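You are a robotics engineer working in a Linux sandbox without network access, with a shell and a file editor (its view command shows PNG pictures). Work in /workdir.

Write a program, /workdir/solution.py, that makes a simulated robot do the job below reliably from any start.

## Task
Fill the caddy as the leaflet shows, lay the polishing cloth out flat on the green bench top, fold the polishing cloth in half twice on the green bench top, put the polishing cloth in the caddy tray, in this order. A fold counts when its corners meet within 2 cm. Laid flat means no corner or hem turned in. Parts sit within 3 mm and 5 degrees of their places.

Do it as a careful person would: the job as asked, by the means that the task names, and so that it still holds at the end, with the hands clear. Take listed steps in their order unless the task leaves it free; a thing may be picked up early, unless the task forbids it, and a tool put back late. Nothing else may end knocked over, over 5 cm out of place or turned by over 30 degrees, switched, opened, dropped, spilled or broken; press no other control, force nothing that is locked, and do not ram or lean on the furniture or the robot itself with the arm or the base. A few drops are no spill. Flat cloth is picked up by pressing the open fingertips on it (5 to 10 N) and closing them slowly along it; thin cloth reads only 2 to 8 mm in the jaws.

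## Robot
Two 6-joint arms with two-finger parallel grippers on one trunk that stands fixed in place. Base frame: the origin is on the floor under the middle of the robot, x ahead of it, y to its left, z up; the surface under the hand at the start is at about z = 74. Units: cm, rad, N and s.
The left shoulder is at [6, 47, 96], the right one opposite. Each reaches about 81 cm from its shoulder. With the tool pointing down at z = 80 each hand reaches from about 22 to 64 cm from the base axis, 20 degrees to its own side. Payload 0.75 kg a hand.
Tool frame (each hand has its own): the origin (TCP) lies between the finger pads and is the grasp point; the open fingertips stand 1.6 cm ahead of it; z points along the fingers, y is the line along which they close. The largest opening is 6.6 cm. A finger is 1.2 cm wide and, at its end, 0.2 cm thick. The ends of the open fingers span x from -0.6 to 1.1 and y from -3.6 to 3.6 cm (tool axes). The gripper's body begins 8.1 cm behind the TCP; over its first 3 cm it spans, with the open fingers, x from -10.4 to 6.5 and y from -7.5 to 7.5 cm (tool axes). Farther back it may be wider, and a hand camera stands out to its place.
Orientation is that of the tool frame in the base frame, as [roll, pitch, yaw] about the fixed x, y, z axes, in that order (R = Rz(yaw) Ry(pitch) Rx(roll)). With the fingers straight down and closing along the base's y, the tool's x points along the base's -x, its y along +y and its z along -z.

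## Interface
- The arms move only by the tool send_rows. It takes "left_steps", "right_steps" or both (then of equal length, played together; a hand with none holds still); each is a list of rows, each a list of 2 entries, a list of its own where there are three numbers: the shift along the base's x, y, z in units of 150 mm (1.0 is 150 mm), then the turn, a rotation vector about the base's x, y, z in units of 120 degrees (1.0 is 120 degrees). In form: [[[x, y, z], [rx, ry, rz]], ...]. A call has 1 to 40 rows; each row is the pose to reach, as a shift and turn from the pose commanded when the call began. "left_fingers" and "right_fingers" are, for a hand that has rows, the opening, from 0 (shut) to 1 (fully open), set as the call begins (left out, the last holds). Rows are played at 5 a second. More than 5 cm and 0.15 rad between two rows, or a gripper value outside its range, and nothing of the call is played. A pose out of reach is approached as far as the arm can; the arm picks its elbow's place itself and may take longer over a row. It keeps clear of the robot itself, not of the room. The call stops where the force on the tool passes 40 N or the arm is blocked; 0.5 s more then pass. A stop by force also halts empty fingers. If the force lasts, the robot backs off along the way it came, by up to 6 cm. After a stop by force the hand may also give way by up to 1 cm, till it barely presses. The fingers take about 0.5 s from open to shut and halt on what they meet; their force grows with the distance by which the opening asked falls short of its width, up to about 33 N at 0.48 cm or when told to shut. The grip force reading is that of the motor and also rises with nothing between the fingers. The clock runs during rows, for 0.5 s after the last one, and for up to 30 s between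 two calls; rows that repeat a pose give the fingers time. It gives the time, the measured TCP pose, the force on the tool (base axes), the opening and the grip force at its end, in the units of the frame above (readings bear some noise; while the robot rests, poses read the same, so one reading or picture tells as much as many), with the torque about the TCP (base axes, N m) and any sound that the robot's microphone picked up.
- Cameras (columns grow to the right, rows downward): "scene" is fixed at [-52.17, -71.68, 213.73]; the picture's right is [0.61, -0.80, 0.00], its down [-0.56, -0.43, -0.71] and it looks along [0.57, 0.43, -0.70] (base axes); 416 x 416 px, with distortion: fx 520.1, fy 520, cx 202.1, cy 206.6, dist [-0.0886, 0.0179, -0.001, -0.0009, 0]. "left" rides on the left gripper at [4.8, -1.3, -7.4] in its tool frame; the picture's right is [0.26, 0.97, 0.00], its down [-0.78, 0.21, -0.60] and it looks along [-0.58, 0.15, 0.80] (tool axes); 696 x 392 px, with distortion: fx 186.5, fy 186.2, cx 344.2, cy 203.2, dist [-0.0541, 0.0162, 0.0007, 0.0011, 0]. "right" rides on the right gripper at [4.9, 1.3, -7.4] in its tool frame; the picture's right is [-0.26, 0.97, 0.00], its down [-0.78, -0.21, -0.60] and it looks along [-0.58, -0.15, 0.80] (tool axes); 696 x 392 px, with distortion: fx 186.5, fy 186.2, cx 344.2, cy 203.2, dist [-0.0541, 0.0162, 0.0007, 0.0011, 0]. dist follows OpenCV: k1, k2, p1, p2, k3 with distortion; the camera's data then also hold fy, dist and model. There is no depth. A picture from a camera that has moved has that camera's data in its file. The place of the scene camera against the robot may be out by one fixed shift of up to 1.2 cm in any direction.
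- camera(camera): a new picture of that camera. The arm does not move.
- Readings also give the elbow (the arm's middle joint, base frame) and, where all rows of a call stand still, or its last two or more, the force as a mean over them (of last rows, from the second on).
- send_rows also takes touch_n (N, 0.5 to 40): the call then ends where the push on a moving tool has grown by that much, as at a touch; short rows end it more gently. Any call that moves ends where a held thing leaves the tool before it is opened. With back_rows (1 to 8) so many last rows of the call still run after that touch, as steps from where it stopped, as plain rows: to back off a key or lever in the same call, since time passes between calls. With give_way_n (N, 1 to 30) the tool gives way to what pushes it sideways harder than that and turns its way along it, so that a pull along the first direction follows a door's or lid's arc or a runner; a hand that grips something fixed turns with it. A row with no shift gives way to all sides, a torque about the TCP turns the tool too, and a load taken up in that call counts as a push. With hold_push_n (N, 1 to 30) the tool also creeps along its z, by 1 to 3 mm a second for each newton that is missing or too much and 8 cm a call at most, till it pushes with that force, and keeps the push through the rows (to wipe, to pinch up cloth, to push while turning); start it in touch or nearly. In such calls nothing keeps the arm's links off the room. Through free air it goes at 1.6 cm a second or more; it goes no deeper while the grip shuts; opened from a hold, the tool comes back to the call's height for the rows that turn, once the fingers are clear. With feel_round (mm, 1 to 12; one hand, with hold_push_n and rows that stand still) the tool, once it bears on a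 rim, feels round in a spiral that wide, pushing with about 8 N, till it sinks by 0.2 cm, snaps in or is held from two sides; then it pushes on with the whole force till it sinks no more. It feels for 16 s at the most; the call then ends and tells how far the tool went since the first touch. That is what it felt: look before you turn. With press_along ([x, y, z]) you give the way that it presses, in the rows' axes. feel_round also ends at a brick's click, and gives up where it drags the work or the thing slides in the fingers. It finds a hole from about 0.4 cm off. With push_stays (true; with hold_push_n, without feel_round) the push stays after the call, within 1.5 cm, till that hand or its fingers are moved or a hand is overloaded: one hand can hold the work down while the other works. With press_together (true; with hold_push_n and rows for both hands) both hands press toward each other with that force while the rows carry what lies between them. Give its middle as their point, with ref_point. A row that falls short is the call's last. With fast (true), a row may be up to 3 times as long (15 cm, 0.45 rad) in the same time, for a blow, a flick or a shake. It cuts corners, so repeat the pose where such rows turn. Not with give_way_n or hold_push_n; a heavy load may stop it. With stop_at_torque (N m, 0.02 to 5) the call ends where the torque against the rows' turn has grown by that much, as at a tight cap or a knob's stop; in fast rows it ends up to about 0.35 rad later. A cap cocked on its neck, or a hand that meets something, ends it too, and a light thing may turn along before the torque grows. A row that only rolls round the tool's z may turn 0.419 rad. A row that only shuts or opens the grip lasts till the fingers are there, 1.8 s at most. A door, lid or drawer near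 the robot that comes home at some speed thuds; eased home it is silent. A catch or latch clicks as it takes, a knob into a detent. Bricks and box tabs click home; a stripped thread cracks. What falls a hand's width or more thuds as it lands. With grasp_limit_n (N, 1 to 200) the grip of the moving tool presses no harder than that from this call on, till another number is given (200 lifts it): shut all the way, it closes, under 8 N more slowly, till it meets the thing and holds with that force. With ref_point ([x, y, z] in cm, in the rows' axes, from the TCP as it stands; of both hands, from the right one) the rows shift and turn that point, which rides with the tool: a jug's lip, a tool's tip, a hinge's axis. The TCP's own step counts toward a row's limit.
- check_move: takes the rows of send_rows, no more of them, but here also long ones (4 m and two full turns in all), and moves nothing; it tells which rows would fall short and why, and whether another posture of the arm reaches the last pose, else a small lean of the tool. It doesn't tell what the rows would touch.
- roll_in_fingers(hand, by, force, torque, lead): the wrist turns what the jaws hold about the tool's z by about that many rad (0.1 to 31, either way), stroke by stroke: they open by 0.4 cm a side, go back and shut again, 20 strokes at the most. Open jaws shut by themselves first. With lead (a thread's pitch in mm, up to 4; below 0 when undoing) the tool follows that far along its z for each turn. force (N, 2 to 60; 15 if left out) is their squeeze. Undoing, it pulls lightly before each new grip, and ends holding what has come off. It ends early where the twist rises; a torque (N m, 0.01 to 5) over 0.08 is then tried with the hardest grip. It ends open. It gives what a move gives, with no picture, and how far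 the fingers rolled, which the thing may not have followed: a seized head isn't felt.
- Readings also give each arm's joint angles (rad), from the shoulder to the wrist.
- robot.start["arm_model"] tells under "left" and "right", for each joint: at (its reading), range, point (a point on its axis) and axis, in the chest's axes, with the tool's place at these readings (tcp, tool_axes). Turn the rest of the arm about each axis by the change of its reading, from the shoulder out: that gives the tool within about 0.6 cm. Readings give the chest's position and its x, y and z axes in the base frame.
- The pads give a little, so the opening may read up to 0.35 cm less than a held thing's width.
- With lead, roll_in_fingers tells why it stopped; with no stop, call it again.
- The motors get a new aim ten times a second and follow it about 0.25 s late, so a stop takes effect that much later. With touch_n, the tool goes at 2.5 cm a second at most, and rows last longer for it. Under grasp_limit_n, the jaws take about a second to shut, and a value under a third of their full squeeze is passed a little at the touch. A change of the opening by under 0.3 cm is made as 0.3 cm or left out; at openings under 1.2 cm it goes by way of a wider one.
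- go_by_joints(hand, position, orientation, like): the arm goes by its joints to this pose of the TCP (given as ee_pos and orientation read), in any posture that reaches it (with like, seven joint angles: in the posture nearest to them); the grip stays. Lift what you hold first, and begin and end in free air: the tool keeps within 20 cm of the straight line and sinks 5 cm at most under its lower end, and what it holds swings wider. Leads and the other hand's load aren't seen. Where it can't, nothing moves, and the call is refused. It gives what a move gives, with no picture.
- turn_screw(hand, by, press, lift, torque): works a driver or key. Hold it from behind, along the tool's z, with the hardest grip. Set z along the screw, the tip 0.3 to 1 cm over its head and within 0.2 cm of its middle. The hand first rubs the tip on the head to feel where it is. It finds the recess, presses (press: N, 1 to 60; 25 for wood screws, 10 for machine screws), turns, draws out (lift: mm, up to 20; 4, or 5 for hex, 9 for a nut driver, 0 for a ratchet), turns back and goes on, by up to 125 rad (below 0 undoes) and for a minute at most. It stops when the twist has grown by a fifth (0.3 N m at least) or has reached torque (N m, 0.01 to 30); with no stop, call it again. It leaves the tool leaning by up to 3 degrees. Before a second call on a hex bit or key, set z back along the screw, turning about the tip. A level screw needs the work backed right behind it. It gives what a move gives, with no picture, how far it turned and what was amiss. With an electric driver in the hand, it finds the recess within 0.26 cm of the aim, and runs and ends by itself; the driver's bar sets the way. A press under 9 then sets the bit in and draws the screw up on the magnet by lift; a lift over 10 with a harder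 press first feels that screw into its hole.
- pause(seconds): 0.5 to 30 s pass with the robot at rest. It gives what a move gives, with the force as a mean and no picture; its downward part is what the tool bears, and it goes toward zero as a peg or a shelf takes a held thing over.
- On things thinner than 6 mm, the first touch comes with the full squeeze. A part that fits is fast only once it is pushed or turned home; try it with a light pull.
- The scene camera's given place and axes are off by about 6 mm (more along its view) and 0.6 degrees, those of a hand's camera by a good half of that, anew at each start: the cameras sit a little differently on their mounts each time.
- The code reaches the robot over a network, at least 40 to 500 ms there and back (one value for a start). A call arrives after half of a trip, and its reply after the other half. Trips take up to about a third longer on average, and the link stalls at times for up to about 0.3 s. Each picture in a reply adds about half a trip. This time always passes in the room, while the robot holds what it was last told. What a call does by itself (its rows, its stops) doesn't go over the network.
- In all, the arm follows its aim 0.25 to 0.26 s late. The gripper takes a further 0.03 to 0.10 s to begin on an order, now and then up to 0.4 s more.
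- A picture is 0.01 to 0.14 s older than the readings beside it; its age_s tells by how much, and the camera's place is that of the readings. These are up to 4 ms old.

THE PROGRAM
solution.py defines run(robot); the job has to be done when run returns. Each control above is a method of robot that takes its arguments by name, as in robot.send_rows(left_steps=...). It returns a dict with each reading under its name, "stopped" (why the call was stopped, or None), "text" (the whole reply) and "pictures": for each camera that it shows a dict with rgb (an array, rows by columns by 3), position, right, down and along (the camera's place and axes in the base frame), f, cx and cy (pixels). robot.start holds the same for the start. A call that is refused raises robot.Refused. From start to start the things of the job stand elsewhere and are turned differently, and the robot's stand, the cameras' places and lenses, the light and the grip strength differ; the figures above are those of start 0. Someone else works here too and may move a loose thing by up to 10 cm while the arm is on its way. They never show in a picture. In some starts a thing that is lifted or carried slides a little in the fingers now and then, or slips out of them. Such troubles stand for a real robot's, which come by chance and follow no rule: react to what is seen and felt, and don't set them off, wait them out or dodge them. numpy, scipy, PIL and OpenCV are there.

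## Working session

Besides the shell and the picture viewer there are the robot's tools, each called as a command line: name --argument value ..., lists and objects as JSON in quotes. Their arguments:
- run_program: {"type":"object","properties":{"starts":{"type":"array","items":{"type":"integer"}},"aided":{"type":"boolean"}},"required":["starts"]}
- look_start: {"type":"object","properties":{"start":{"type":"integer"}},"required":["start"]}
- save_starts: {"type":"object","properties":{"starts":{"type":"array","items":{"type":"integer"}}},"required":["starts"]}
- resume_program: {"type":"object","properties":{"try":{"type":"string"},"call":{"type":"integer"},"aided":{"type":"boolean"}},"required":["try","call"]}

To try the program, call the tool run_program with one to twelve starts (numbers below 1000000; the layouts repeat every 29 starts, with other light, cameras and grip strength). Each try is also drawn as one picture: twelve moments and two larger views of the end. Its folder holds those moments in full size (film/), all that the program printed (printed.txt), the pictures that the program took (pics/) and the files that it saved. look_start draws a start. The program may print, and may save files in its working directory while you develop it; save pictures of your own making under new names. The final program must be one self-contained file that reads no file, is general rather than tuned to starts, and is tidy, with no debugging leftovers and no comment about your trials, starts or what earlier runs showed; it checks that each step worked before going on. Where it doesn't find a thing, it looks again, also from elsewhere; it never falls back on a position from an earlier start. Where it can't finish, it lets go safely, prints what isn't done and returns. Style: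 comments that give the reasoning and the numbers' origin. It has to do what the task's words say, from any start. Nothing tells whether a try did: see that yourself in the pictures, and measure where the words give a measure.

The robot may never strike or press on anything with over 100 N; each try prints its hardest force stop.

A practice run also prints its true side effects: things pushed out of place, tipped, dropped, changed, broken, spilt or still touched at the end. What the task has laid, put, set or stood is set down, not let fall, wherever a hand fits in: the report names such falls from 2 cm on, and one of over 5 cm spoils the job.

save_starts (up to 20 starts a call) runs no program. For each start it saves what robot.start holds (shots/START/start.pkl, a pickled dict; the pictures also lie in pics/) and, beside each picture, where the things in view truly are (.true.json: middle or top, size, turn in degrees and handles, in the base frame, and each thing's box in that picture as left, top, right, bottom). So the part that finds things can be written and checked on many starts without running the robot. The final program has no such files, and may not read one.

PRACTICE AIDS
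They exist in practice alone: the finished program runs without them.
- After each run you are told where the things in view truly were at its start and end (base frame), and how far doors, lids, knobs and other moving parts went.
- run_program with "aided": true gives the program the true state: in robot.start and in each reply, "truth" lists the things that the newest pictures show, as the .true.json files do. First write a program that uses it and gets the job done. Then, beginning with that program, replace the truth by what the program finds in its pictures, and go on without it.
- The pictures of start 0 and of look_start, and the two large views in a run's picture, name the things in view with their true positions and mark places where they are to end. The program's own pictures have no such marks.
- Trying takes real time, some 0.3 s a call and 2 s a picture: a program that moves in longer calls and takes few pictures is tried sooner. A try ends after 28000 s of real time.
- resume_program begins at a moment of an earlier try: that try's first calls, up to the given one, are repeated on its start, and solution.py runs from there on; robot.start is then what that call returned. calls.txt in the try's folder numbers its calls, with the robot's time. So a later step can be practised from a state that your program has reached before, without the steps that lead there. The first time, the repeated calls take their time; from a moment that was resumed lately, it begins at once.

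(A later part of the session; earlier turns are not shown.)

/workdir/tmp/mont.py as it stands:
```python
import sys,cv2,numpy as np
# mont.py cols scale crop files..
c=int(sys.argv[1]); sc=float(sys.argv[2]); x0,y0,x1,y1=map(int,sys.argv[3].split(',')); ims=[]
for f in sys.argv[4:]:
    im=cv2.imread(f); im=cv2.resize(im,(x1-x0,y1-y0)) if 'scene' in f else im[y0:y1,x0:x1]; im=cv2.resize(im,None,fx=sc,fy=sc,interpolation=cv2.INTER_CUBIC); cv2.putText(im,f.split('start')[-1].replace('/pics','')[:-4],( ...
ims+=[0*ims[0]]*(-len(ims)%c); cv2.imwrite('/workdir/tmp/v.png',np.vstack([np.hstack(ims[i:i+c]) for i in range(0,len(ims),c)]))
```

View /workdir/tmp/v.png

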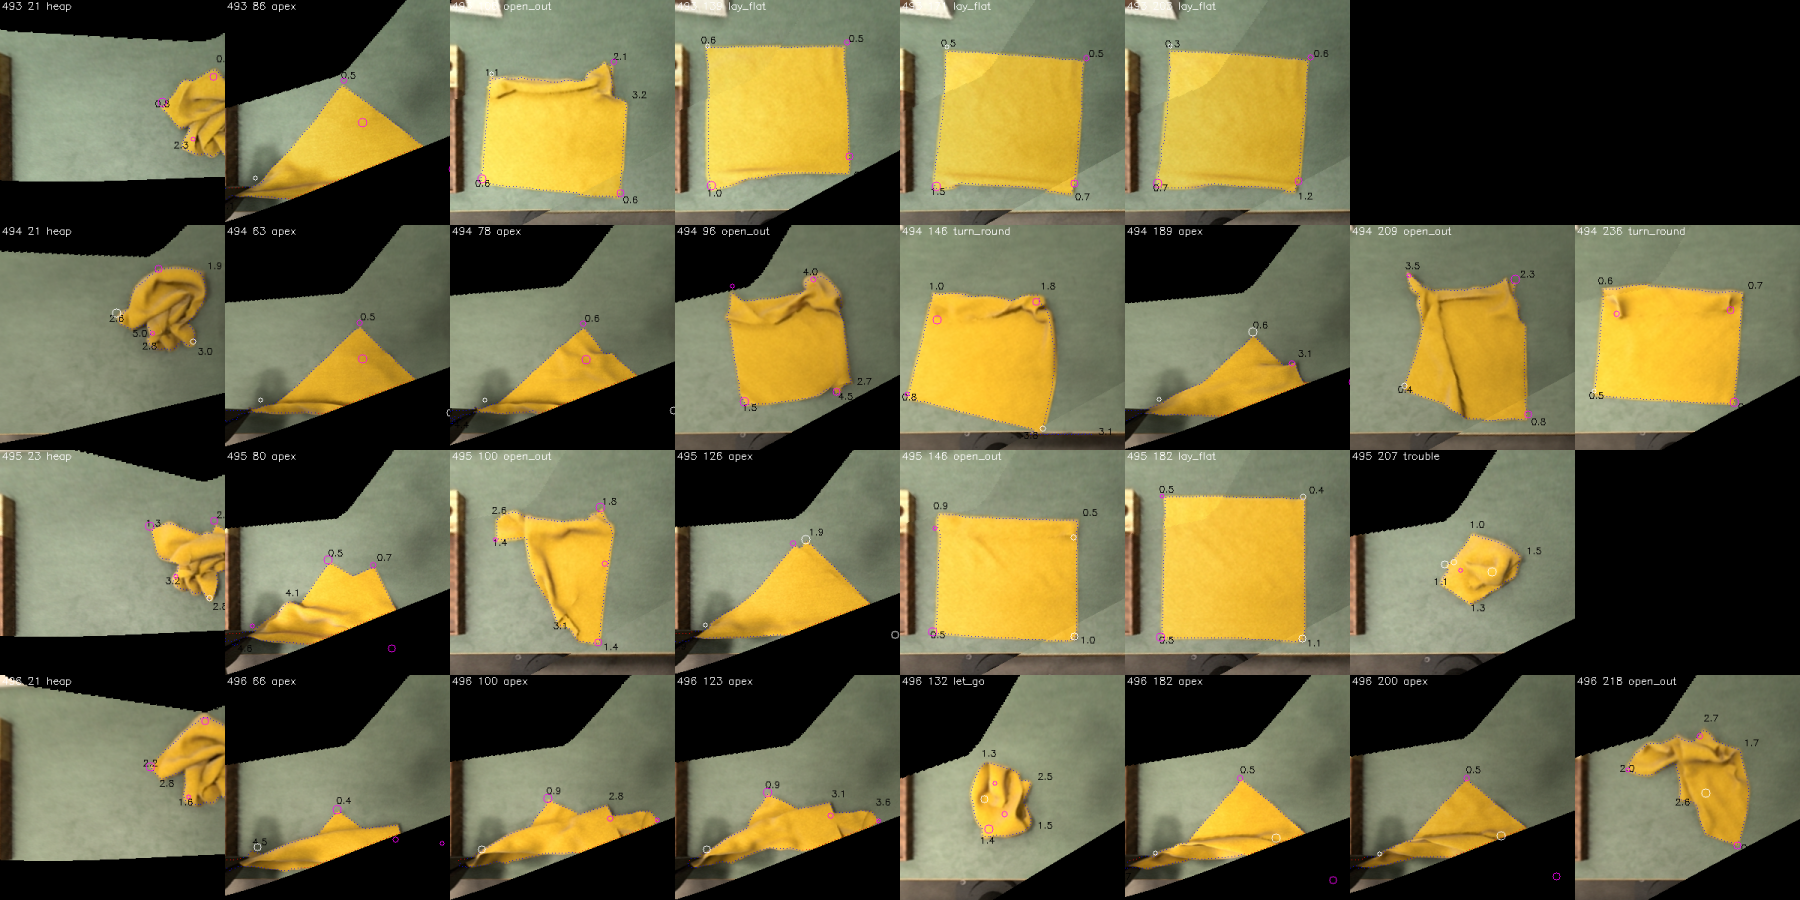

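```bash
cd /workdir; grep -E "lifted|dragged|laid|released|far|  up|drawn|in tray|side" runs/040*/log.txt | cut -c1-200; ls runs/040*/pics/*.png | xargs -n1 basename | tr '\n' ' '; cat src/h_fill.py | sed -n 1,110p
```

```text
  dragged [-0.5, 0.39, 4.48, 9.1] [0.41, 2.25, 0.73] T[[61.2,-17.0,0.2],[30.6,-15.4,0.0],[30.5,-15.7,0.1],[61.0,-18.3,0.2]] open 0.49 top 76.9
  up 0.18 T[[60.9,-16.9,0.1],[29.7,-18.0,0.1],[30.0,-18.2,1.7],[60.3,-18.1,0.1]] open 0.49 top 76.3
  lifted 40 0.18 0.18 T[[60.4,-16.4,0.1],[28.8,-16.1,0.1],[29.9,-18.0,4.7],[59.6,-17.8,0.2]] open 0.48 top 80.8
  dragged T[[50.4,-14.3,0.2],[21.3,-8.5,-1.9],[21.5,-18.2,8.8],[49.5,-15.7,0.2]] open 0.43 top 85.9
  far 46 [49.67, -2.48, 74.0] [49.86, -15.63, 74.0] T[[50.4,-14.3,0.2],[23.8,-5.7,-0.2],[32.4,-18.8,9.3],[49.5,-15.7,0.2]] open 0.37 top 86.2
  laid [48.32, -12.66, 74.0] [48.33, -12.89, 74.89] T[[50.9,-13.9,0.1],[34.4,-2.6,1.3],[49.6,-15.7,0.3],[50.2,-15.5,0.1]] open 0.25 top 78.1
  released T[[50.6,-13.8,0.3],[36.1,-2.1,1.8],[50.7,-15.8,1.3],[50.2,-15.3,0.1]] open 0.27 top 77.9
  side 0.17 [43.39, -1.33, 74.2] 0.0 [0.85, 1.04, 0.88, 0.19, 1.04, 0.78]
  up 0.41 T[[50.6,-14.0,0.3],[36.6,-1.3,2.4],[50.7,-16.0,1.3],[50.2,-15.4,0.1]] open 0.24 top 77.5
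  drawn [39.85, 9.87, 80.64] T[[47.1,0.4,0.1],[32.2,9.7,8.1],[47.6,-0.5,1.4],[46.9,0.0,0.1]] open 0.21 top 82.4
  drawn [40.33, 15.65, 81.26] T[[47.2,5.5,0.1],[32.7,16.0,8.5],[47.8,4.5,0.8],[47.1,5.4,0.2]] open 0.21 top 83.0
  drawn [39.91, 26.17, 76.03] T[[47.1,13.9,0.7],[32.5,27.2,3.3],[47.5,13.5,2.2],[46.9,13.9,0.9]] open 0.24 top 78.0
  in tray T[[47.1,13.9,0.7],[32.3,27.4,2.2],[47.5,13.5,2.2],[46.9,13.9,0.9]] open 0.26 top 77.8
185_right.png 186_left.png 187_right.png 190_right.png 192_right.png 194_right.png 201_right.png 203_right.png 205_right.png 210_right.png 211_left.png 213_right.png 215_right.png 217_left.png 228_left.png 229_right.png 233_right.png 234_left.png 236_left.png 237_right.png 244_right.png 246_left.png 252_left.png 254_left.png 256_left.png 258_left.png 261_scene.png 262_left.png 264_scene.png 265_left.png 267_scene.png 268_left.png 272_left.png 

# ---------------------------------------------------------------- filling the caddy

class Filling:
    """The left hand puts each bottle into its hole."""

    def __init__(self, work):
        self.work, self.rig, self.scene, self.arm = work, work.rig, work.scene, work.left
        self.planner = Planner(self.arm, self.scene)

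    def run(self):
        mishaps = 0
        while mishaps < 10:
            todo = [b for b in self.scene.known() if not b.seated]
            bottle, plan = self.planner.next_move(todo)
            say("PLAN", bottle and (bottle.name, plan[0], plan[1][0], plan[2][0], np.array(plan[1][1])), self.rig.robot.t)
            if bottle and bottle.detours < 6:
                try:
                    self.transfer(bottle, *plan)
                    continue
                except Trouble as trouble:
                    say("TROUBLE", trouble); abort_check()
                    mishaps += 1
                    self.free_hand(bottle)
            elif self.all_seated():
                return
            else:
                mishaps += 4
            self.work.look_again()
        raise Trouble("not in the caddy: " + ", ".join(b.name for b in self.scene.bottles if not b.seated))

    def all_seated(self):
        """Whether two new views show all the bottles upright and down in their holes."""
        if all(bottle.seated for bottle in self.scene.bottles):
            views = list(self.work.views(self.arm, [((10, 0), 22, 25, 35, 0), ((10, 0), 22, 0, 30, 40)]))
            for bottle in self.scene.bottles:
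                bottle.seated = bottle.sits_in_hole(views)
        return all(bottle.seated for bottle in self.scene.bottles)

    def transfer(self, bottle, kind, pick, put):
        self.take(bottle, *pick[1:])
        if kind == "hole":
            self.insert(bottle, put[1])
        else:
            bottle.detours += 1
            self.set_down(bottle, put[1], *put[3:])
        self.let_go(bottle, put[2])
        if kind == "hole":
            bottle.seated = True

    def step(self, *poses, **options):
        stopped = self.rig.move(self.arm, *poses, **options)
        if stopped:
            raise Trouble(f"the hand was stopped: {stopped}")

    def holds(self, bottle):
        """The pads give, so the opening reads up to 0.35 cm less than the bottle's width."""
        return self.arm.grip > 5 and -0.5 < self.arm.width - 2 * bottle.radius < 0.25

    def take(self, bottle, grip, yaw, opening):
        arm, frame = self.arm, frame_of(bottle.axis)
        pose = gripping(bottle.base, frame, yaw, grip)
        # Looked at from just above, the bottle is found with the same errors as the hand has.
        for _ in range(3):
            self.work.go(arm, lifted(pose, bottle.rise_over(pose)), opening=opening)
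            view, before = self.rig.look(arm), bottle.at(grip[0])
            score = bottle.track(view)
            say(" hover", self.rig.robot.n, score, bottle.at(grip[0]) - before, true_of(self, bottle))
            if score < -0.05 or any(self.has_moved(other, view) for other in self.scene.known(bottle)):
                raise Trouble("something was moved")
            frame = turn_onto(frame[:, 2], bottle.axis) @ frame
            pose = gripping(bottle.base, frame, yaw, grip)
            if norm(bottle.at(grip[0]) - before) < 0.7:
                break
            if not np.isfinite(self.planner.rate(bottle, [pose], [4])[0][0]):
                raise Trouble("the bottle has rolled")
        self.rig.settle(arm, lifted(pose, arm.pose[0][2] - pose[0][2]), 0.2, 2)
        self.step(pose, speed=7, hold=1)
        if arm.pose[0][2] > pose[0][2] + 0.8:
            raise Trouble("the fingers came down on something")
        self.rig.settle(arm, pose, 0.2, 2)
        self.rig.shut(arm)
        say(" shut", arm.width, arm.grip, arm.pose[0] - pose[0])
        if not self.holds(bottle):
            raise Trouble("the jaws missed the bottle")
        # The jaws have brought the bottle into the plane halfway between them.
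        p, rot = arm.goal = arm.pose
        bottle.held = (rot.T @ (bottle.base - p) * [1, 0, 1], unit(rot.T @ bottle.axis * [1, 0, 1]))
        self.step(lifted(arm.pose, 3.5), speed=8)

    def has_moved(self, bottle, view):
        score, seen = bottle.shows_in([view])
        if seen > 0.5 and score < 0: say("  moved?", bottle.name, score, seen)
        return seen > 0.6 and score < -0.25

    def see_held(self, bottle):
        """Take a picture and find from it how the bottle sits in the jaws, as it may have slid."""
        if not self.holds(bottle):
            raise Trouble("the bottle has slipped out")
        view, was = self.rig.look(self.arm), bottle.held
        bottle.find_in_hand(view, self.arm.pose)
        say(" held", self.rig.robot.n, bottle.held[0] - was[0], bottle.held[1] - was[1], true_of(self, bottle))
        if bottle.held[1] @ was[1] < 0.95:
            raise Trouble("the bottle has swung round in the jaws")
        return view

    def come_over(self, bottle, pose):
        self.work.go(self.arm, lifted(pose, 0.5), load=bottle)
        self.rig.settle(self.arm, pose, 0.3, 2)
```

```bash
cd /workdir; python3 tmp/mont.py 3 0.85 0,0,696,392 runs/040*/pics/{215_right,228_left,229_right,233_right,236_left,237_right,258_left,268_left,272_left}.png; grep -n "def " src/b_view.py src/c_caddy.py src/e_scene.py src/a_geom.py | cut -c1-150
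```

```text
src/b_view.py:8:def finger_hull(grow=0.0):
src/b_view.py:21:def colours_of(rgb):
src/b_view.py:34:def ramp(values, zero, one):
src/b_view.py:41:    def __init__(self, picture, arm=None):
src/b_view.py:56:    def refresh(self):
src/b_view.py:69:    def project(self, points, pose=None, spread=6.0):
src/b_view.py:83:    def rays(self, pixels):
src/b_view.py:91:    def on_level(self, pixels, z):
src/b_view.py:96:    def hue_near(self, hue, within):
src/b_view.py:100:    def bench(self):
src/b_view.py:104:def sample(image, pixels):
src/b_view.py:113:def grid(xs, ys, z):
src/b_view.py:117:def edge_normals(view, points, tangents, outward, pose=None):
src/b_view.py:126:def strongest_peak(strength, allowed, steps, reach):
src/b_view.py:137:def match_shape(votes, xs, ys, pattern, reach, yaws, near=None):
src/b_view.py:157:def votes_from_above(views, kinds, xs, ys, z):
src/c_caddy.py:15:def caddy_pose(place):
src/c_caddy.py:20:def in_caddy(place, point):
src/c_caddy.py:25:def behind_block(place, eye, points):
src/c_caddy.py:35:def wood(view):
src/c_caddy.py:39:def match_caddy(views, near=None):
src/c_caddy.py:41:    def kinds(view):
src/c_caddy.py:45:    def pattern(x, y):
src/c_caddy.py:57:def caddy_edges(eye):
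src/c_caddy.py:64:    def line(a, b, outward, kind):
src/c_caddy.py:85:def nudged(pose, change):
src/c_caddy.py:89:def register(view, place, reaches, spread, bottles=()):
src/c_caddy.py:121:        def misfit(c):
src/c_caddy.py:145:    def __init__(self, arms, place):
src/c_caddy.py:148:    def add(self, view):
src/c_caddy.py:163:    def misfit(self, values):
src/c_caddy.py:174:    def solve(self):
src/e_scene.py:9:def hand_balls(opening):
src/e_scene.py:30:    def __init__(self, arms, caddy):
src/e_scene.py:35:    def find_furniture(self, views):
src/e_scene.py:39:        def board(x, y):
src/e_scene.py:43:        def leaflet(x, y):
src/e_scene.py:48:        def paper(view):
src/e_scene.py:63:    def caddy_distance(self, points):
src/e_scene.py:72:    def hole(self, bottle):
src/e_scene.py:76:    def move_caddy(self, place):
src/e_scene.py:82:    def known(self, but=None):
src/e_scene.py:85:    def distance(self, points, skip=None, caddy=True):
src/e_scene.py:103:    def clearance(self, poses, balls, skip=None):
src/e_scene.py:108:    def uncovered(self, view, but):
src/e_scene.py:118:    def raised(arm, pose, height):
src/e_scene.py:127:    def route(self, arm, goal, balls, skip=None):
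src/a_geom.py:22:def rot_x(a):
src/a_geom.py:27:def rot_y(a):
src/a_geom.py:32:def rot_z(a):
src/a_geom.py:37:def rot_of(vector):
src/a_geom.py:41:def vector_of(rot):
src/a_geom.py:45:def wrap(a, period=2 * np.pi):
src/a_geom.py:49:def norm(v):
src/a_geom.py:53:def unit(v):
src/a_geom.py:58:def heading(v):
src/a_geom.py:62:def flat(angle):
src/a_geom.py:67:def at_height(p, z):
src/a_geom.py:71:def turn_onto(a, b):
src/a_geom.py:76:def frame_of(axis):
src/a_geom.py:81:def tool(yaw, tilt=0.0, roll=0.0):
src/a_geom.py:89:def aimed(target, distance, yaw, tilt, roll=0.0):
src/a_geom.py:95:def lifted(pose, height):
src/a_geom.py:99:def blend(a, b, t):
src/a_geom.py:104:def short_rows(first, rows):
src/a_geom.py:114:def given_pose(picture):
src/a_geom.py:120:def eased(count):
src/a_geom.py:141:    def __init__(self, name, start):
src/a_geom.py:157:    def links(self, q):
src/a_geom.py:167:    def forward(self, q):
src/a_geom.py:170:    def camera(self, q):
src/a_geom.py:175:    def inverse(self, pose, like=None):
src/a_geom.py:195:    def within_limits(self, q):
src/a_geom.py:199:    def reaches(self, pose, like=None):
src/a_geom.py:203:    def read(self, reply):
src/a_geom.py:216:    def angles(self):
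src/a_geom.py:220:    def pose(self):
src/a_geom.py:224:    def bearing(self, point):
src/a_geom.py:227:    def line(self, *poses, speed=15.0):
src/a_geom.py:239:    def follow(self, poses):
src/a_geom.py:248:    def swing(self, *poses, speed=18.0):
src/a_geom.py:261:    def commands(self, path):
src/a_geom.py:271:    def resync(self):
src/a_geom.py:279:    def __init__(self, robot):
src/a_geom.py:284:    def update(self, reply):
src/a_geom.py:288:    def play(self, paths, opening=None, hold=0, free=True, **options):
src/a_geom.py:332:    def look(self, arm=None):
src/a_geom.py:337:    def move(self, arm, *poses, speed=15.0, opening=None, **options):
src/a_geom.py:341:    def swing(self, arm, *poses, speed=18.0, opening=None, **options):
src/a_geom.py:345:    def jaws(self, arm, opening, rows=3, **options):
src/a_geom.py:352:    def settle(self, arm, pose, tolerance=0.1, tries=4):
src/a_geom.py:368:    def shut(self, arm):
```

View /workdir/tmp/v.png

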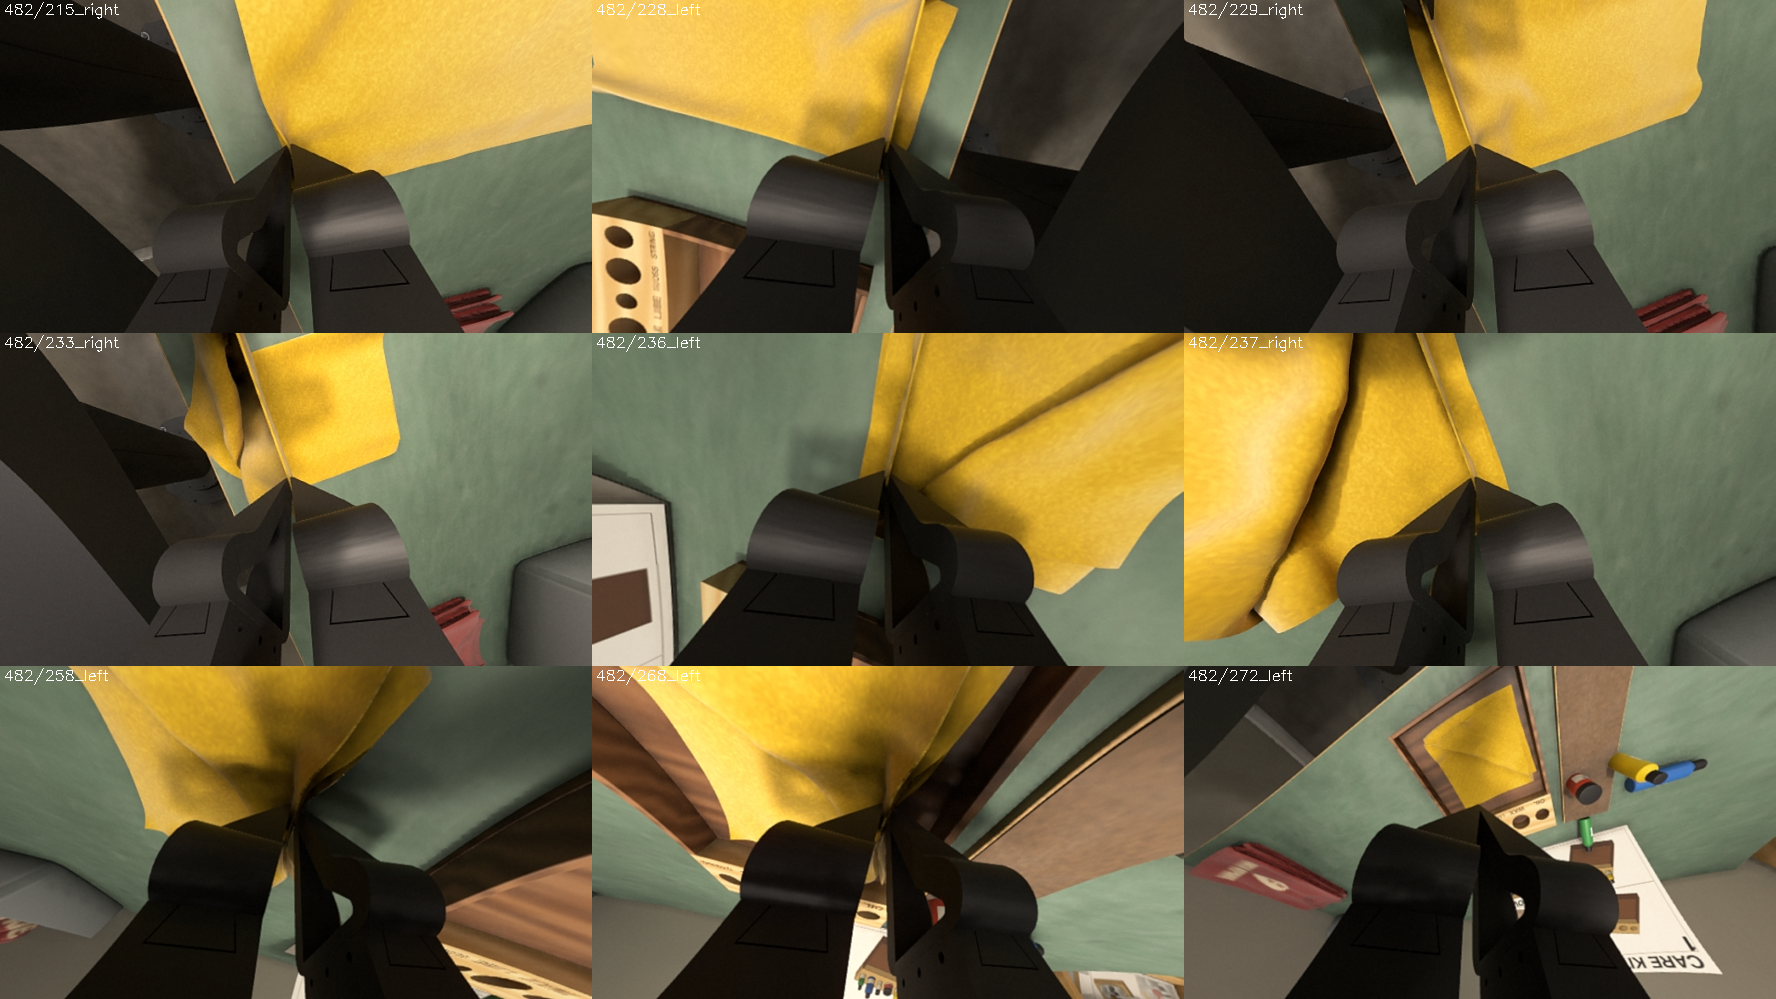

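```bash
cd /workdir; sed -n 110,212p src/h_fill.py; sed -n 276,375p src/a_geom.py; sed -n 1,21p src/a_geom.py; sed -n 126,139p src/a_geom.py; sed -n 60,106p src/e_scene.py; sed -n 1,29p src/dbg.py
```

```text
        self.rig.settle(self.arm, pose, 0.3, 2)

    @staticmethod
    def placing(bottle, base, axis, like):
        """The tool pose nearest to like that gives the held bottle this base and axis."""
        rot = turn_onto(like[1] @ bottle.held[1], axis) @ like[1]
        return base - rot @ bottle.held[0], rot

    def set_down(self, bottle, pose, base, axis):
        self.come_over(bottle, lifted(pose, 3.5))
        self.see_held(bottle)
        pose = self.placing(bottle, base, axis, pose)
        self.step(lifted(pose, 0.8), speed=6)
        self.rig.settle(self.arm, lifted(pose, 0.8), 0.2, 2)
        # The arm is soft: aimed 0.35 cm too low, it sets the bottle down with some 3 N.
        self.step(lifted(pose, -0.35), speed=3, hold=1, free=False)
        bottle.ride(self.arm.pose)
        say(" set", bottle.base - base)
        bottle.base, bottle.axis = at_height(bottle.base, base[2]), axis

    def see_mouth(self, bottle):
        """The middle of the hole's mouth, from the same picture as the bottle in the jaws."""
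        view = self.see_held(bottle)
        for reaches, spread, enough in (((6, 4, 2.5), (0.3, 0.01), 30), ((16, 10, 6, 4, 2.5), (1.0, 0.03), 45)):
            origin, rot, count = self.work.caddy_in(view, reaches, spread)
            if count >= enough:       # the caddy is light and may have slid
                mouth = origin + rot @ [HOLE_X, HOLES[bottle.name][0], CADDY_TOP]
                say("  mouth", mouth - self.scene.hole(bottle) - UP * HOLE_DEPTH, "base-mouth", bottle.base - mouth)
                self.scene.move_caddy(self.scene.caddy + np.r_[(mouth - self.scene.hole(bottle))[:2], 0])
                return mouth
        if count < 10:
            raise Trouble("the caddy was moved")
        return self.scene.hole(bottle) + UP * HOLE_DEPTH      # the other bottles hide most of its edges

    def insert(self, bottle, pose):
        """Bring the base over its hole by sight and work it in.

        The hole is only 1 mm wider all round, and the joints stick too much to hit that. So the
        bottle comes leaning: its low rim dips into the mouth and is pushed against the wall,
        which centres it, and there it is straightened.
        """
        arm, outward = self.arm, flat(heading(pose[1][:, 2]))
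        self.come_over(bottle, lifted(pose, HOLE_DEPTH + 3.0))
        for way in (outward, -outward) * 3:
            mouth = self.see_mouth(bottle)

            def at(ahead, up, lean):
                return self.placing(bottle, mouth + way * ahead + UP * up, unit(UP + way * lean), pose)

            def depth():
                bottle.ride(arm.pose)
                say("   at", (bottle.base - mouth) @ np.c_[way, np.cross(UP, way), UP], arm.force.round())
                return mouth[2] - bottle.base[2]

            if not arm.reaches(at(0.3, 1.4, 0.15)):
                way = -way
            say("  way", way @ outward)
            self.step(at(-0.3, 1.4, 0.15), speed=5, hold=1)
            self.step(at(-0.3, 0.6, 0.15), speed=3, hold=1)
            depth()  # say(
            self.step(at(-0.3, -0.35, 0.15), speed=2, hold=1, free=False)
            depth()  # say(
            self.step(at(0.25, -0.5, 0.15), speed=1, hold=1, free=False)
            depth()  # say(
            self.step(at(0.2, -0.6, 0.07), at(0.1, -0.8, 0), at(0, -1.3, 0), speed=1, hold=2, free=False)
            if depth() > 0.6:
                self.step(at(0, -HOLE_DEPTH - 0.35, 0), speed=3, hold=2, free=False)
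                if depth() > HOLE_DEPTH - 0.7:
                    bottle.base, bottle.axis = self.scene.hole(bottle), UP
                    return
            self.step(at(0, 0.5, 0), at(0, 3.0, 0), speed=4, hold=1)
            self.step(at(0, 2.3, 0), speed=4, hold=2)
        raise Trouble("the bottle didn't go into its hole")

    def let_go(self, bottle, opening):
        arm = self.arm
        if not self.holds(bottle):
            raise Trouble("the bottle has slipped out")
        self.rig.jaws(arm, opening, rows=4)
        bottle.held = None
        arm.resync()
        arm.goal = arm.pose
        self.step(lifted(arm.pose, bottle.rise_over(arm.pose)), speed=9)

    def free_hand(self, bottle):
        """After a mishap: put down what is still held, and rise clear."""
        arm = self.arm
        for _ in range(3):
            try:
                if self.holds(bottle) and bottle.held:
                    self.rig.swing(arm, self.scene.raised(arm, arm.pose, 3.5), speed=6, hold=1)
                    bottle.find_in_hand(self.rig.look(arm), arm.pose)
                    put = min((self.planner.put(bottle, grip_of(bottle.held), kind) for kind in ("stand", "lay")),
                              key=lambda put: put[0])
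                    if np.isfinite(put[0]):
                        self.set_down(bottle, put[1], *put[3:])
                        self.let_go(bottle, put[2])
            except Trouble as trouble:
                say("  free_hand", trouble)
                continue
        bottle.held = None
        self.rig.jaws(arm, max(arm.width + 0.8, 2 * bottle.radius + 0.9))
        self.rig.swing(arm, self.scene.raised(arm, arm.pose, max(ABOVE_ALL - arm.pose[0][2], 1)), speed=9)
class Rig:
    """The robot's calls, in true poses."""

    def __init__(self, robot):
        self.robot = robot
        self.left, self.right = Arm("left", robot.start), Arm("right", robot.start)
        self.arms = (self.left, self.right)

    def update(self, reply):
        for arm in self.arms:
            arm.read(reply)

    def play(self, paths, opening=None, hold=0, free=True, **options):
        """Play {arm: path} together and return why the robot stopped, or None.

        opening is {arm: cm}; hold repeats the last row; free=False says that the hand may
        lean on something, so that where it rests tells nothing about its command.
        """
        count, columns = max(len(path) for path in paths.values()), []
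        for arm, path in paths.items():
            path = np.array([arm.angles, *path])
            shares = np.linspace(0, len(path) - 1, count + 1)[1:]
            path = np.array([np.interp(shares, np.arange(len(path)), c) for c in path.T]).T
            columns.append(arm.commands(path))
            arm.goal = arm.forward(path[-1])
        rows = list(zip(*columns))
        rows += rows[-1:] * hold
        for arm, cm in (opening or {}).items():
            options[arm.name + "_fingers"] = float(np.clip(cm / MAX_OPENING, 0, 1))
        stopped, shortfalls = None, 0
        while rows and not stopped:
            rows = short_rows([arm.command for arm in paths], rows)
            for arm, chunk in zip(paths, zip(*rows[:40])):
                (p0, rot0), arm.command = arm.command, chunk[-1]
                options[arm.name + "_steps"] = [
                    [((p - p0) / 15).tolist(), (vector_of(rot @ rot0.T) / np.radians(120)).tolist()]
                    for p, rot in chunk]
            reply = self.robot.send_rows(**options)
            self.update(reply)
            # Near the straight wrist a row may fall short, which ends its call; the way is taken
            # up from there.
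            stopped, short = reply["stopped"], re.search(r"out of reach.*?row (\d+)", reply["text"])
            rows = rows[int(short[1]) if short else 40:]
            if short:
                say("  short", self.robot.n, reply["text"][short.end():].split("\n")[0], [a.q for a in paths])
                shortfalls += 1
                stopped = stopped or ("out of reach" if shortfalls > 3 or not rows else None)
                for arm in paths:
                    arm.resync()
        for arm in paths:
            if free or stopped:
                arm.resync()
            if stopped:
                arm.goal = arm.pose
        return stopped

    def look(self, arm=None):
        """A new picture from an arm's camera, or from the scene camera."""
        name = arm.name if arm else "scene"
        return View(self.robot.camera(camera=name)["pictures"][name], arm)

    def move(self, arm, *poses, speed=15.0, opening=None, **options):
        return self.play({arm: arm.line(*poses, speed=speed)},
                         None if opening is None else {arm: opening}, **options)

    def swing(self, arm, *poses, speed=18.0, opening=None, **options):
        return self.play({arm: arm.swing(*poses, speed=speed)},
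                         None if opening is None else {arm: opening}, **options)

    def jaws(self, arm, opening, rows=3, **options):
        """Open or shut the jaws with the command left as it is."""
        reply = self.robot.send_rows(**{
            arm.name + "_steps": [[[0, 0, 0], [0, 0, 0]]] * rows,
            arm.name + "_fingers": float(np.clip(opening / MAX_OPENING, 0, 1))}, **options)
        self.update(reply)

    def settle(self, arm, pose, tolerance=0.1, tries=4):
        """Correct the last millimetres, in free air, till the tool is at the pose."""
        for _ in range(tries):
            now = arm.pose
            if norm(now[0] - pose[0]) + 8 * norm(vector_of(now[1] @ pose[1].T)) < tolerance:
                break
            before, aim, lead = arm.angles, arm.follow([pose])[0], arm.lead
            aim = np.where(np.abs(aim - before) > 0.001, aim, before)
            if self.play({arm: [aim]}, hold=1):
                break
            # A joint that turned round and went too far has less friction than was thought.
            over = (arm.angles - aim) * arm.lead * (arm.lead == -lead)
            arm.friction = np.clip(arm.friction - 0.3 * over, 0.2 * FRICTION, 1.4 * FRICTION)
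            arm.resync()
        arm.goal = pose

    def shut(self, arm):
        """Shut the jaws and wait till they have come to rest."""
        self.jaws(arm, 0)
        for _ in range(8):
            before = arm.width
            self.jaws(arm, 0, rows=2)
            if before - arm.width < 0.03 and arm.grip > 6:
                break
import re
from itertools import product

import cv2
import numpy as np
from scipy.ndimage import gaussian_filter, gaussian_filter1d
from scipy.optimize import least_squares
from scipy.spatial.transform import Rotation

# Lengths are in cm and angles in rad unless a name or a comment says degrees.

BENCH_Z = 74.0                        # the bench top, from the robot's description
UP = np.array([0.0, 0.0, 1.0])


class Trouble(Exception):
    """A step that could not be done, with the reason."""


# ---------------------------------------------------------------- geometry

# ---------------------------------------------------------------- arms

# Link lengths as robot.start["arm_model"] gives them.
UPPER_ARM = np.array([5.955, 0.0, 30.0])
FOREARM, WRIST_TO_TCP = 30.0, 20.0
LINK_TO_TOOL = np.array([[0.0, 0.0, 1.0], [0.0, 1.0, 0.0], [-1.0, 0.0, 0.0]])
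TIP = 1.6                             # the fingertips stand this far ahead of the TCP
MAX_OPENING = 6.6
# Half the width of each joint's friction band: how far the command must lead before it moves.
FRICTION = np.radians([0.11, 0.9, 0.43, 0.15, 0.15, 0.12])


class Arm:
    """One arm: its kinematics, its state and the corrections found for its readings."""
                                   np.radians(np.arange(-44, 45, 2)))
        self.leaflet = place if score > 0.25 else None

    def caddy_distance(self, points):
        origin, rot = caddy_pose(self.caddy)
        p = (points - origin) @ rot
        whole = box_distance(np.concatenate([np.abs(p[..., :2]) - CADDY_HALF, p[..., 2:] - CADDY_TOP], -1))
        inner = CADDY_HALF - CADDY_WALL
        in_tray = np.minimum.reduce([p[..., 0] + inner[0], BLOCK_X - p[..., 0], inner[1] - np.abs(p[..., 1])])
        over_tray = np.minimum(np.hypot(in_tray, np.maximum(p[..., 2] - CADDY_TOP, 0)), p[..., 2] - CADDY_FLOOR)
        return np.where(in_tray > 0, over_tray, whole)

    def hole(self, bottle):
        """Where the bottle's base belongs."""
        return in_caddy(self.caddy, (HOLE_X, HOLES[bottle.name][0], CADDY_FLOOR))

    def move_caddy(self, place):
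        self.caddy = place
        for bottle in self.bottles:
            if bottle.seated:
                bottle.base = self.hole(bottle)

    def known(self, but=None):
        return [b for b in self.bottles if b is not but and b.base is not None]

    def distance(self, points, skip=None, caddy=True):
        """From points to the nearest thing, with one bottle left out."""
        out = [points[..., 2] - BENCH_Z] + ([self.caddy_distance(points)] if caddy else [])
        for arm in self.arms:         # the robot's platform and the arms' feet, from the pictures
            p = points - arm.shoulder
            out += [box_distance(np.stack([p[..., 0] - 11.5, p[..., 2] + 12.5], -1)),
                    box_distance(np.stack([norm(p[..., :2]) - 8.5, p[..., 2] - 4.0], -1))]
        if self.board is not None:
            p = (points - at_height(self.board, BENCH_Z)) @ rot_z(self.board[2])
            out.append(box_distance(np.concatenate(
                [np.abs(p[..., :2]) - BOARD_HALF - 0.15, p[..., 2:] - BOARD_TOP], -1)))
        if self.leaflet is not None:
            x, y, z = np.moveaxis((points - at_height(self.leaflet, BENCH_Z)) @ rot_z(self.leaflet[2]), -1, 0)
            front = (z * LEAFLET_DEPTH - x * LEAFLET_HEIGHT) / np.hypot(LEAFLET_DEPTH, LEAFLET_HEIGHT)
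            out.append(box_distance(np.stack([front, np.abs(y) - LEAFLET_HALF - 0.5, z - LEAFLET_HEIGHT], -1)))
        out += [bottle.distance(points) for bottle in self.known(skip)]
        return np.minimum.reduce(out)

    def clearance(self, poses, balls, skip=None):
        """For each tool pose, the least gap between the balls that ride on it and the scene."""
        points = np.array([p + balls[:, :3] @ rot.T for p, rot in poses])
        return (self.distance(points, skip) - balls[:, 3]).min(1)
import pickle, time
RANGE=[[-3.05433,3.05433],[-1.81514,1.22173],[0,0],[0.03491,3.10669],[-3.05433,3.05433],[-1.8326,2.19911],[-3.05433,3.05433]]
MODEL={'left':{'point':[0,[6,47,0]],'range':RANGE},'right':{'point':[0,[6,-47,0]],'range':RANGE}}
class Spy:
    """development only: logs every call"""
    def __init__(s,robot): s._r=robot; s.start=dict(robot.start); s.start.setdefault('arm_model',MODEL); s.start.setdefault('chest position',[0,0,96]); s.Refused=robot.Refused; s.log=[]; s.last=robot.start; s.t=0; s.n=0
    def __getattr__(s,name):
        f=getattr(s._r,name)
        def call(**k):
            r=f(**k); s.last=r; s.t=r.get('time_s',s.t)
            d={a:b for a,b in r.items() if a!='pictures'}; d.update(call=name,args=k,n=len(s.log)+1)
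            if name=='camera': d['pic']={a:b for a,b in r['pictures'][k['camera']].items() if a!='rgb'}
            s.log.append(d); s.n=len(s.log); return r
        return call
    def truth(s,name):
        for d in s.log[::-1]+[s.start]:
            for t in d.get('truth') or []:
                if name in t['name']: return t
    def save(s): pickle.dump(s.log,open('log.pkl','wb'))
LOG=open('log.txt','w')
def _f(x): return np.round(x,2).tolist() if isinstance(x,(np.ndarray,float,np.floating)) else [_f(y) for y in x] if isinstance(x,(list,tuple)) else x
def say(*a):
    print(*[_f(x) for x in a],file=LOG,flush=True)
def run(robot):
    spy=Spy(robot)
    try: main(spy)
    except Exception:
        import traceback; say(traceback.format_exc()); print('EXC',traceback.format_exc()[-200:])
    finally: spy.save()
```

```bash
cd /workdir; cat tmp/mock8.py; cat tmp/f1.py | head -20; cat build.sh
```

```text
from mock import *
import mock, dev
src=open('/workdir/tmp/mock5.py').read(); exec(src[src.index('class M2'):src.index('for cy in map')])
for cy in map(int,[a for a in sys.argv[1:] if a[0]!='-']):
    print('=====',cy); m,w,F=setup(cy); e=F.edge
    if ALL: stage('fold1'); m.poly=rect(28.5,60,e,e-31.5); O=F.look('f'); F.fold_once(O)
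    y=-2.5; fe=F.far_end
    for x,dy in((28.6,0.7),(30,-1))[:1+ALL]:
        def far_end(b):
            m.poly=rect(36,x+19.5,y+dy,y+dy-15.5); return fe(b)
        F.far_end=far_end
        stage('fold2'); m.poly=rect(x,x+31.5,y+dy,y+dy-15.3); O=F.look('1')
        try: F.fold_again(O)
        except Trouble as t: print('TROUBLE',t); F.let_go()
    for x,dy in((33,1),(36,-1.5)):
        stage('tray'); m.poly=rect(x,x+15.5,y+dy,y+dy-15.5); O=F.look('2')
        try: F.put_in_tray(O)
        except Trouble as t: print('TROUBLE',t); F.let_go()
    stage('end')
import glob,re,ast,numpy as np
np.set_printoptions(precision=1,suppress=True,linewidth=200)
T=lambda l:np.array(ast.literal_eval(re.search(r'T(\[\[.*?\]\])',l).group(1)))
for f in sorted(glob.glob('runs/0[23][0-9]_start*/log.txt')):
    if int(f[5:8])<26: continue
    L=open(f).read().split('\n')
    for i,l in enumerate(L):
        if l.startswith('LOOK fold1') and 'T[[' in l:
            j=max([k for k in range(i) if L[k].startswith('LOOK') or L[k].startswith('FLAT')] or [0]); j0=max([k for k in range(i) if L[k].startswith('LOOK')] or [-1])
            if j0<0: continue
            ups=[k for k in range(j0,i) if L[k].startswith('  up')]
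            if not ups: continue
            C0,C1,C2=T(L[j0]),T(L[ups[-1]]),T(l)
            nl,nr,fr,fl=[np.argmax(C0[:,:2]@d) for d in([-1,1],[-1,-1],[1,-1],[1,1])]
            d=(C1-C0)[:,0]
            print(f[5:17],len(ups),'draw L',d[[nl,fl]],'R',d[[nr,fr]],'err L',(C2[nl]-C2[fl])[:2],'R',(C2[nr]-C2[fr])[:2],l.split('T[[')[0][11:])
#!/bin/sh
cat src/[a-z]_*.py src/dbg.py "$1" > solution.py && python3 -m py_compile solution.py && (python3 -m pyflakes solution.py 2>/dev/null | head)
```

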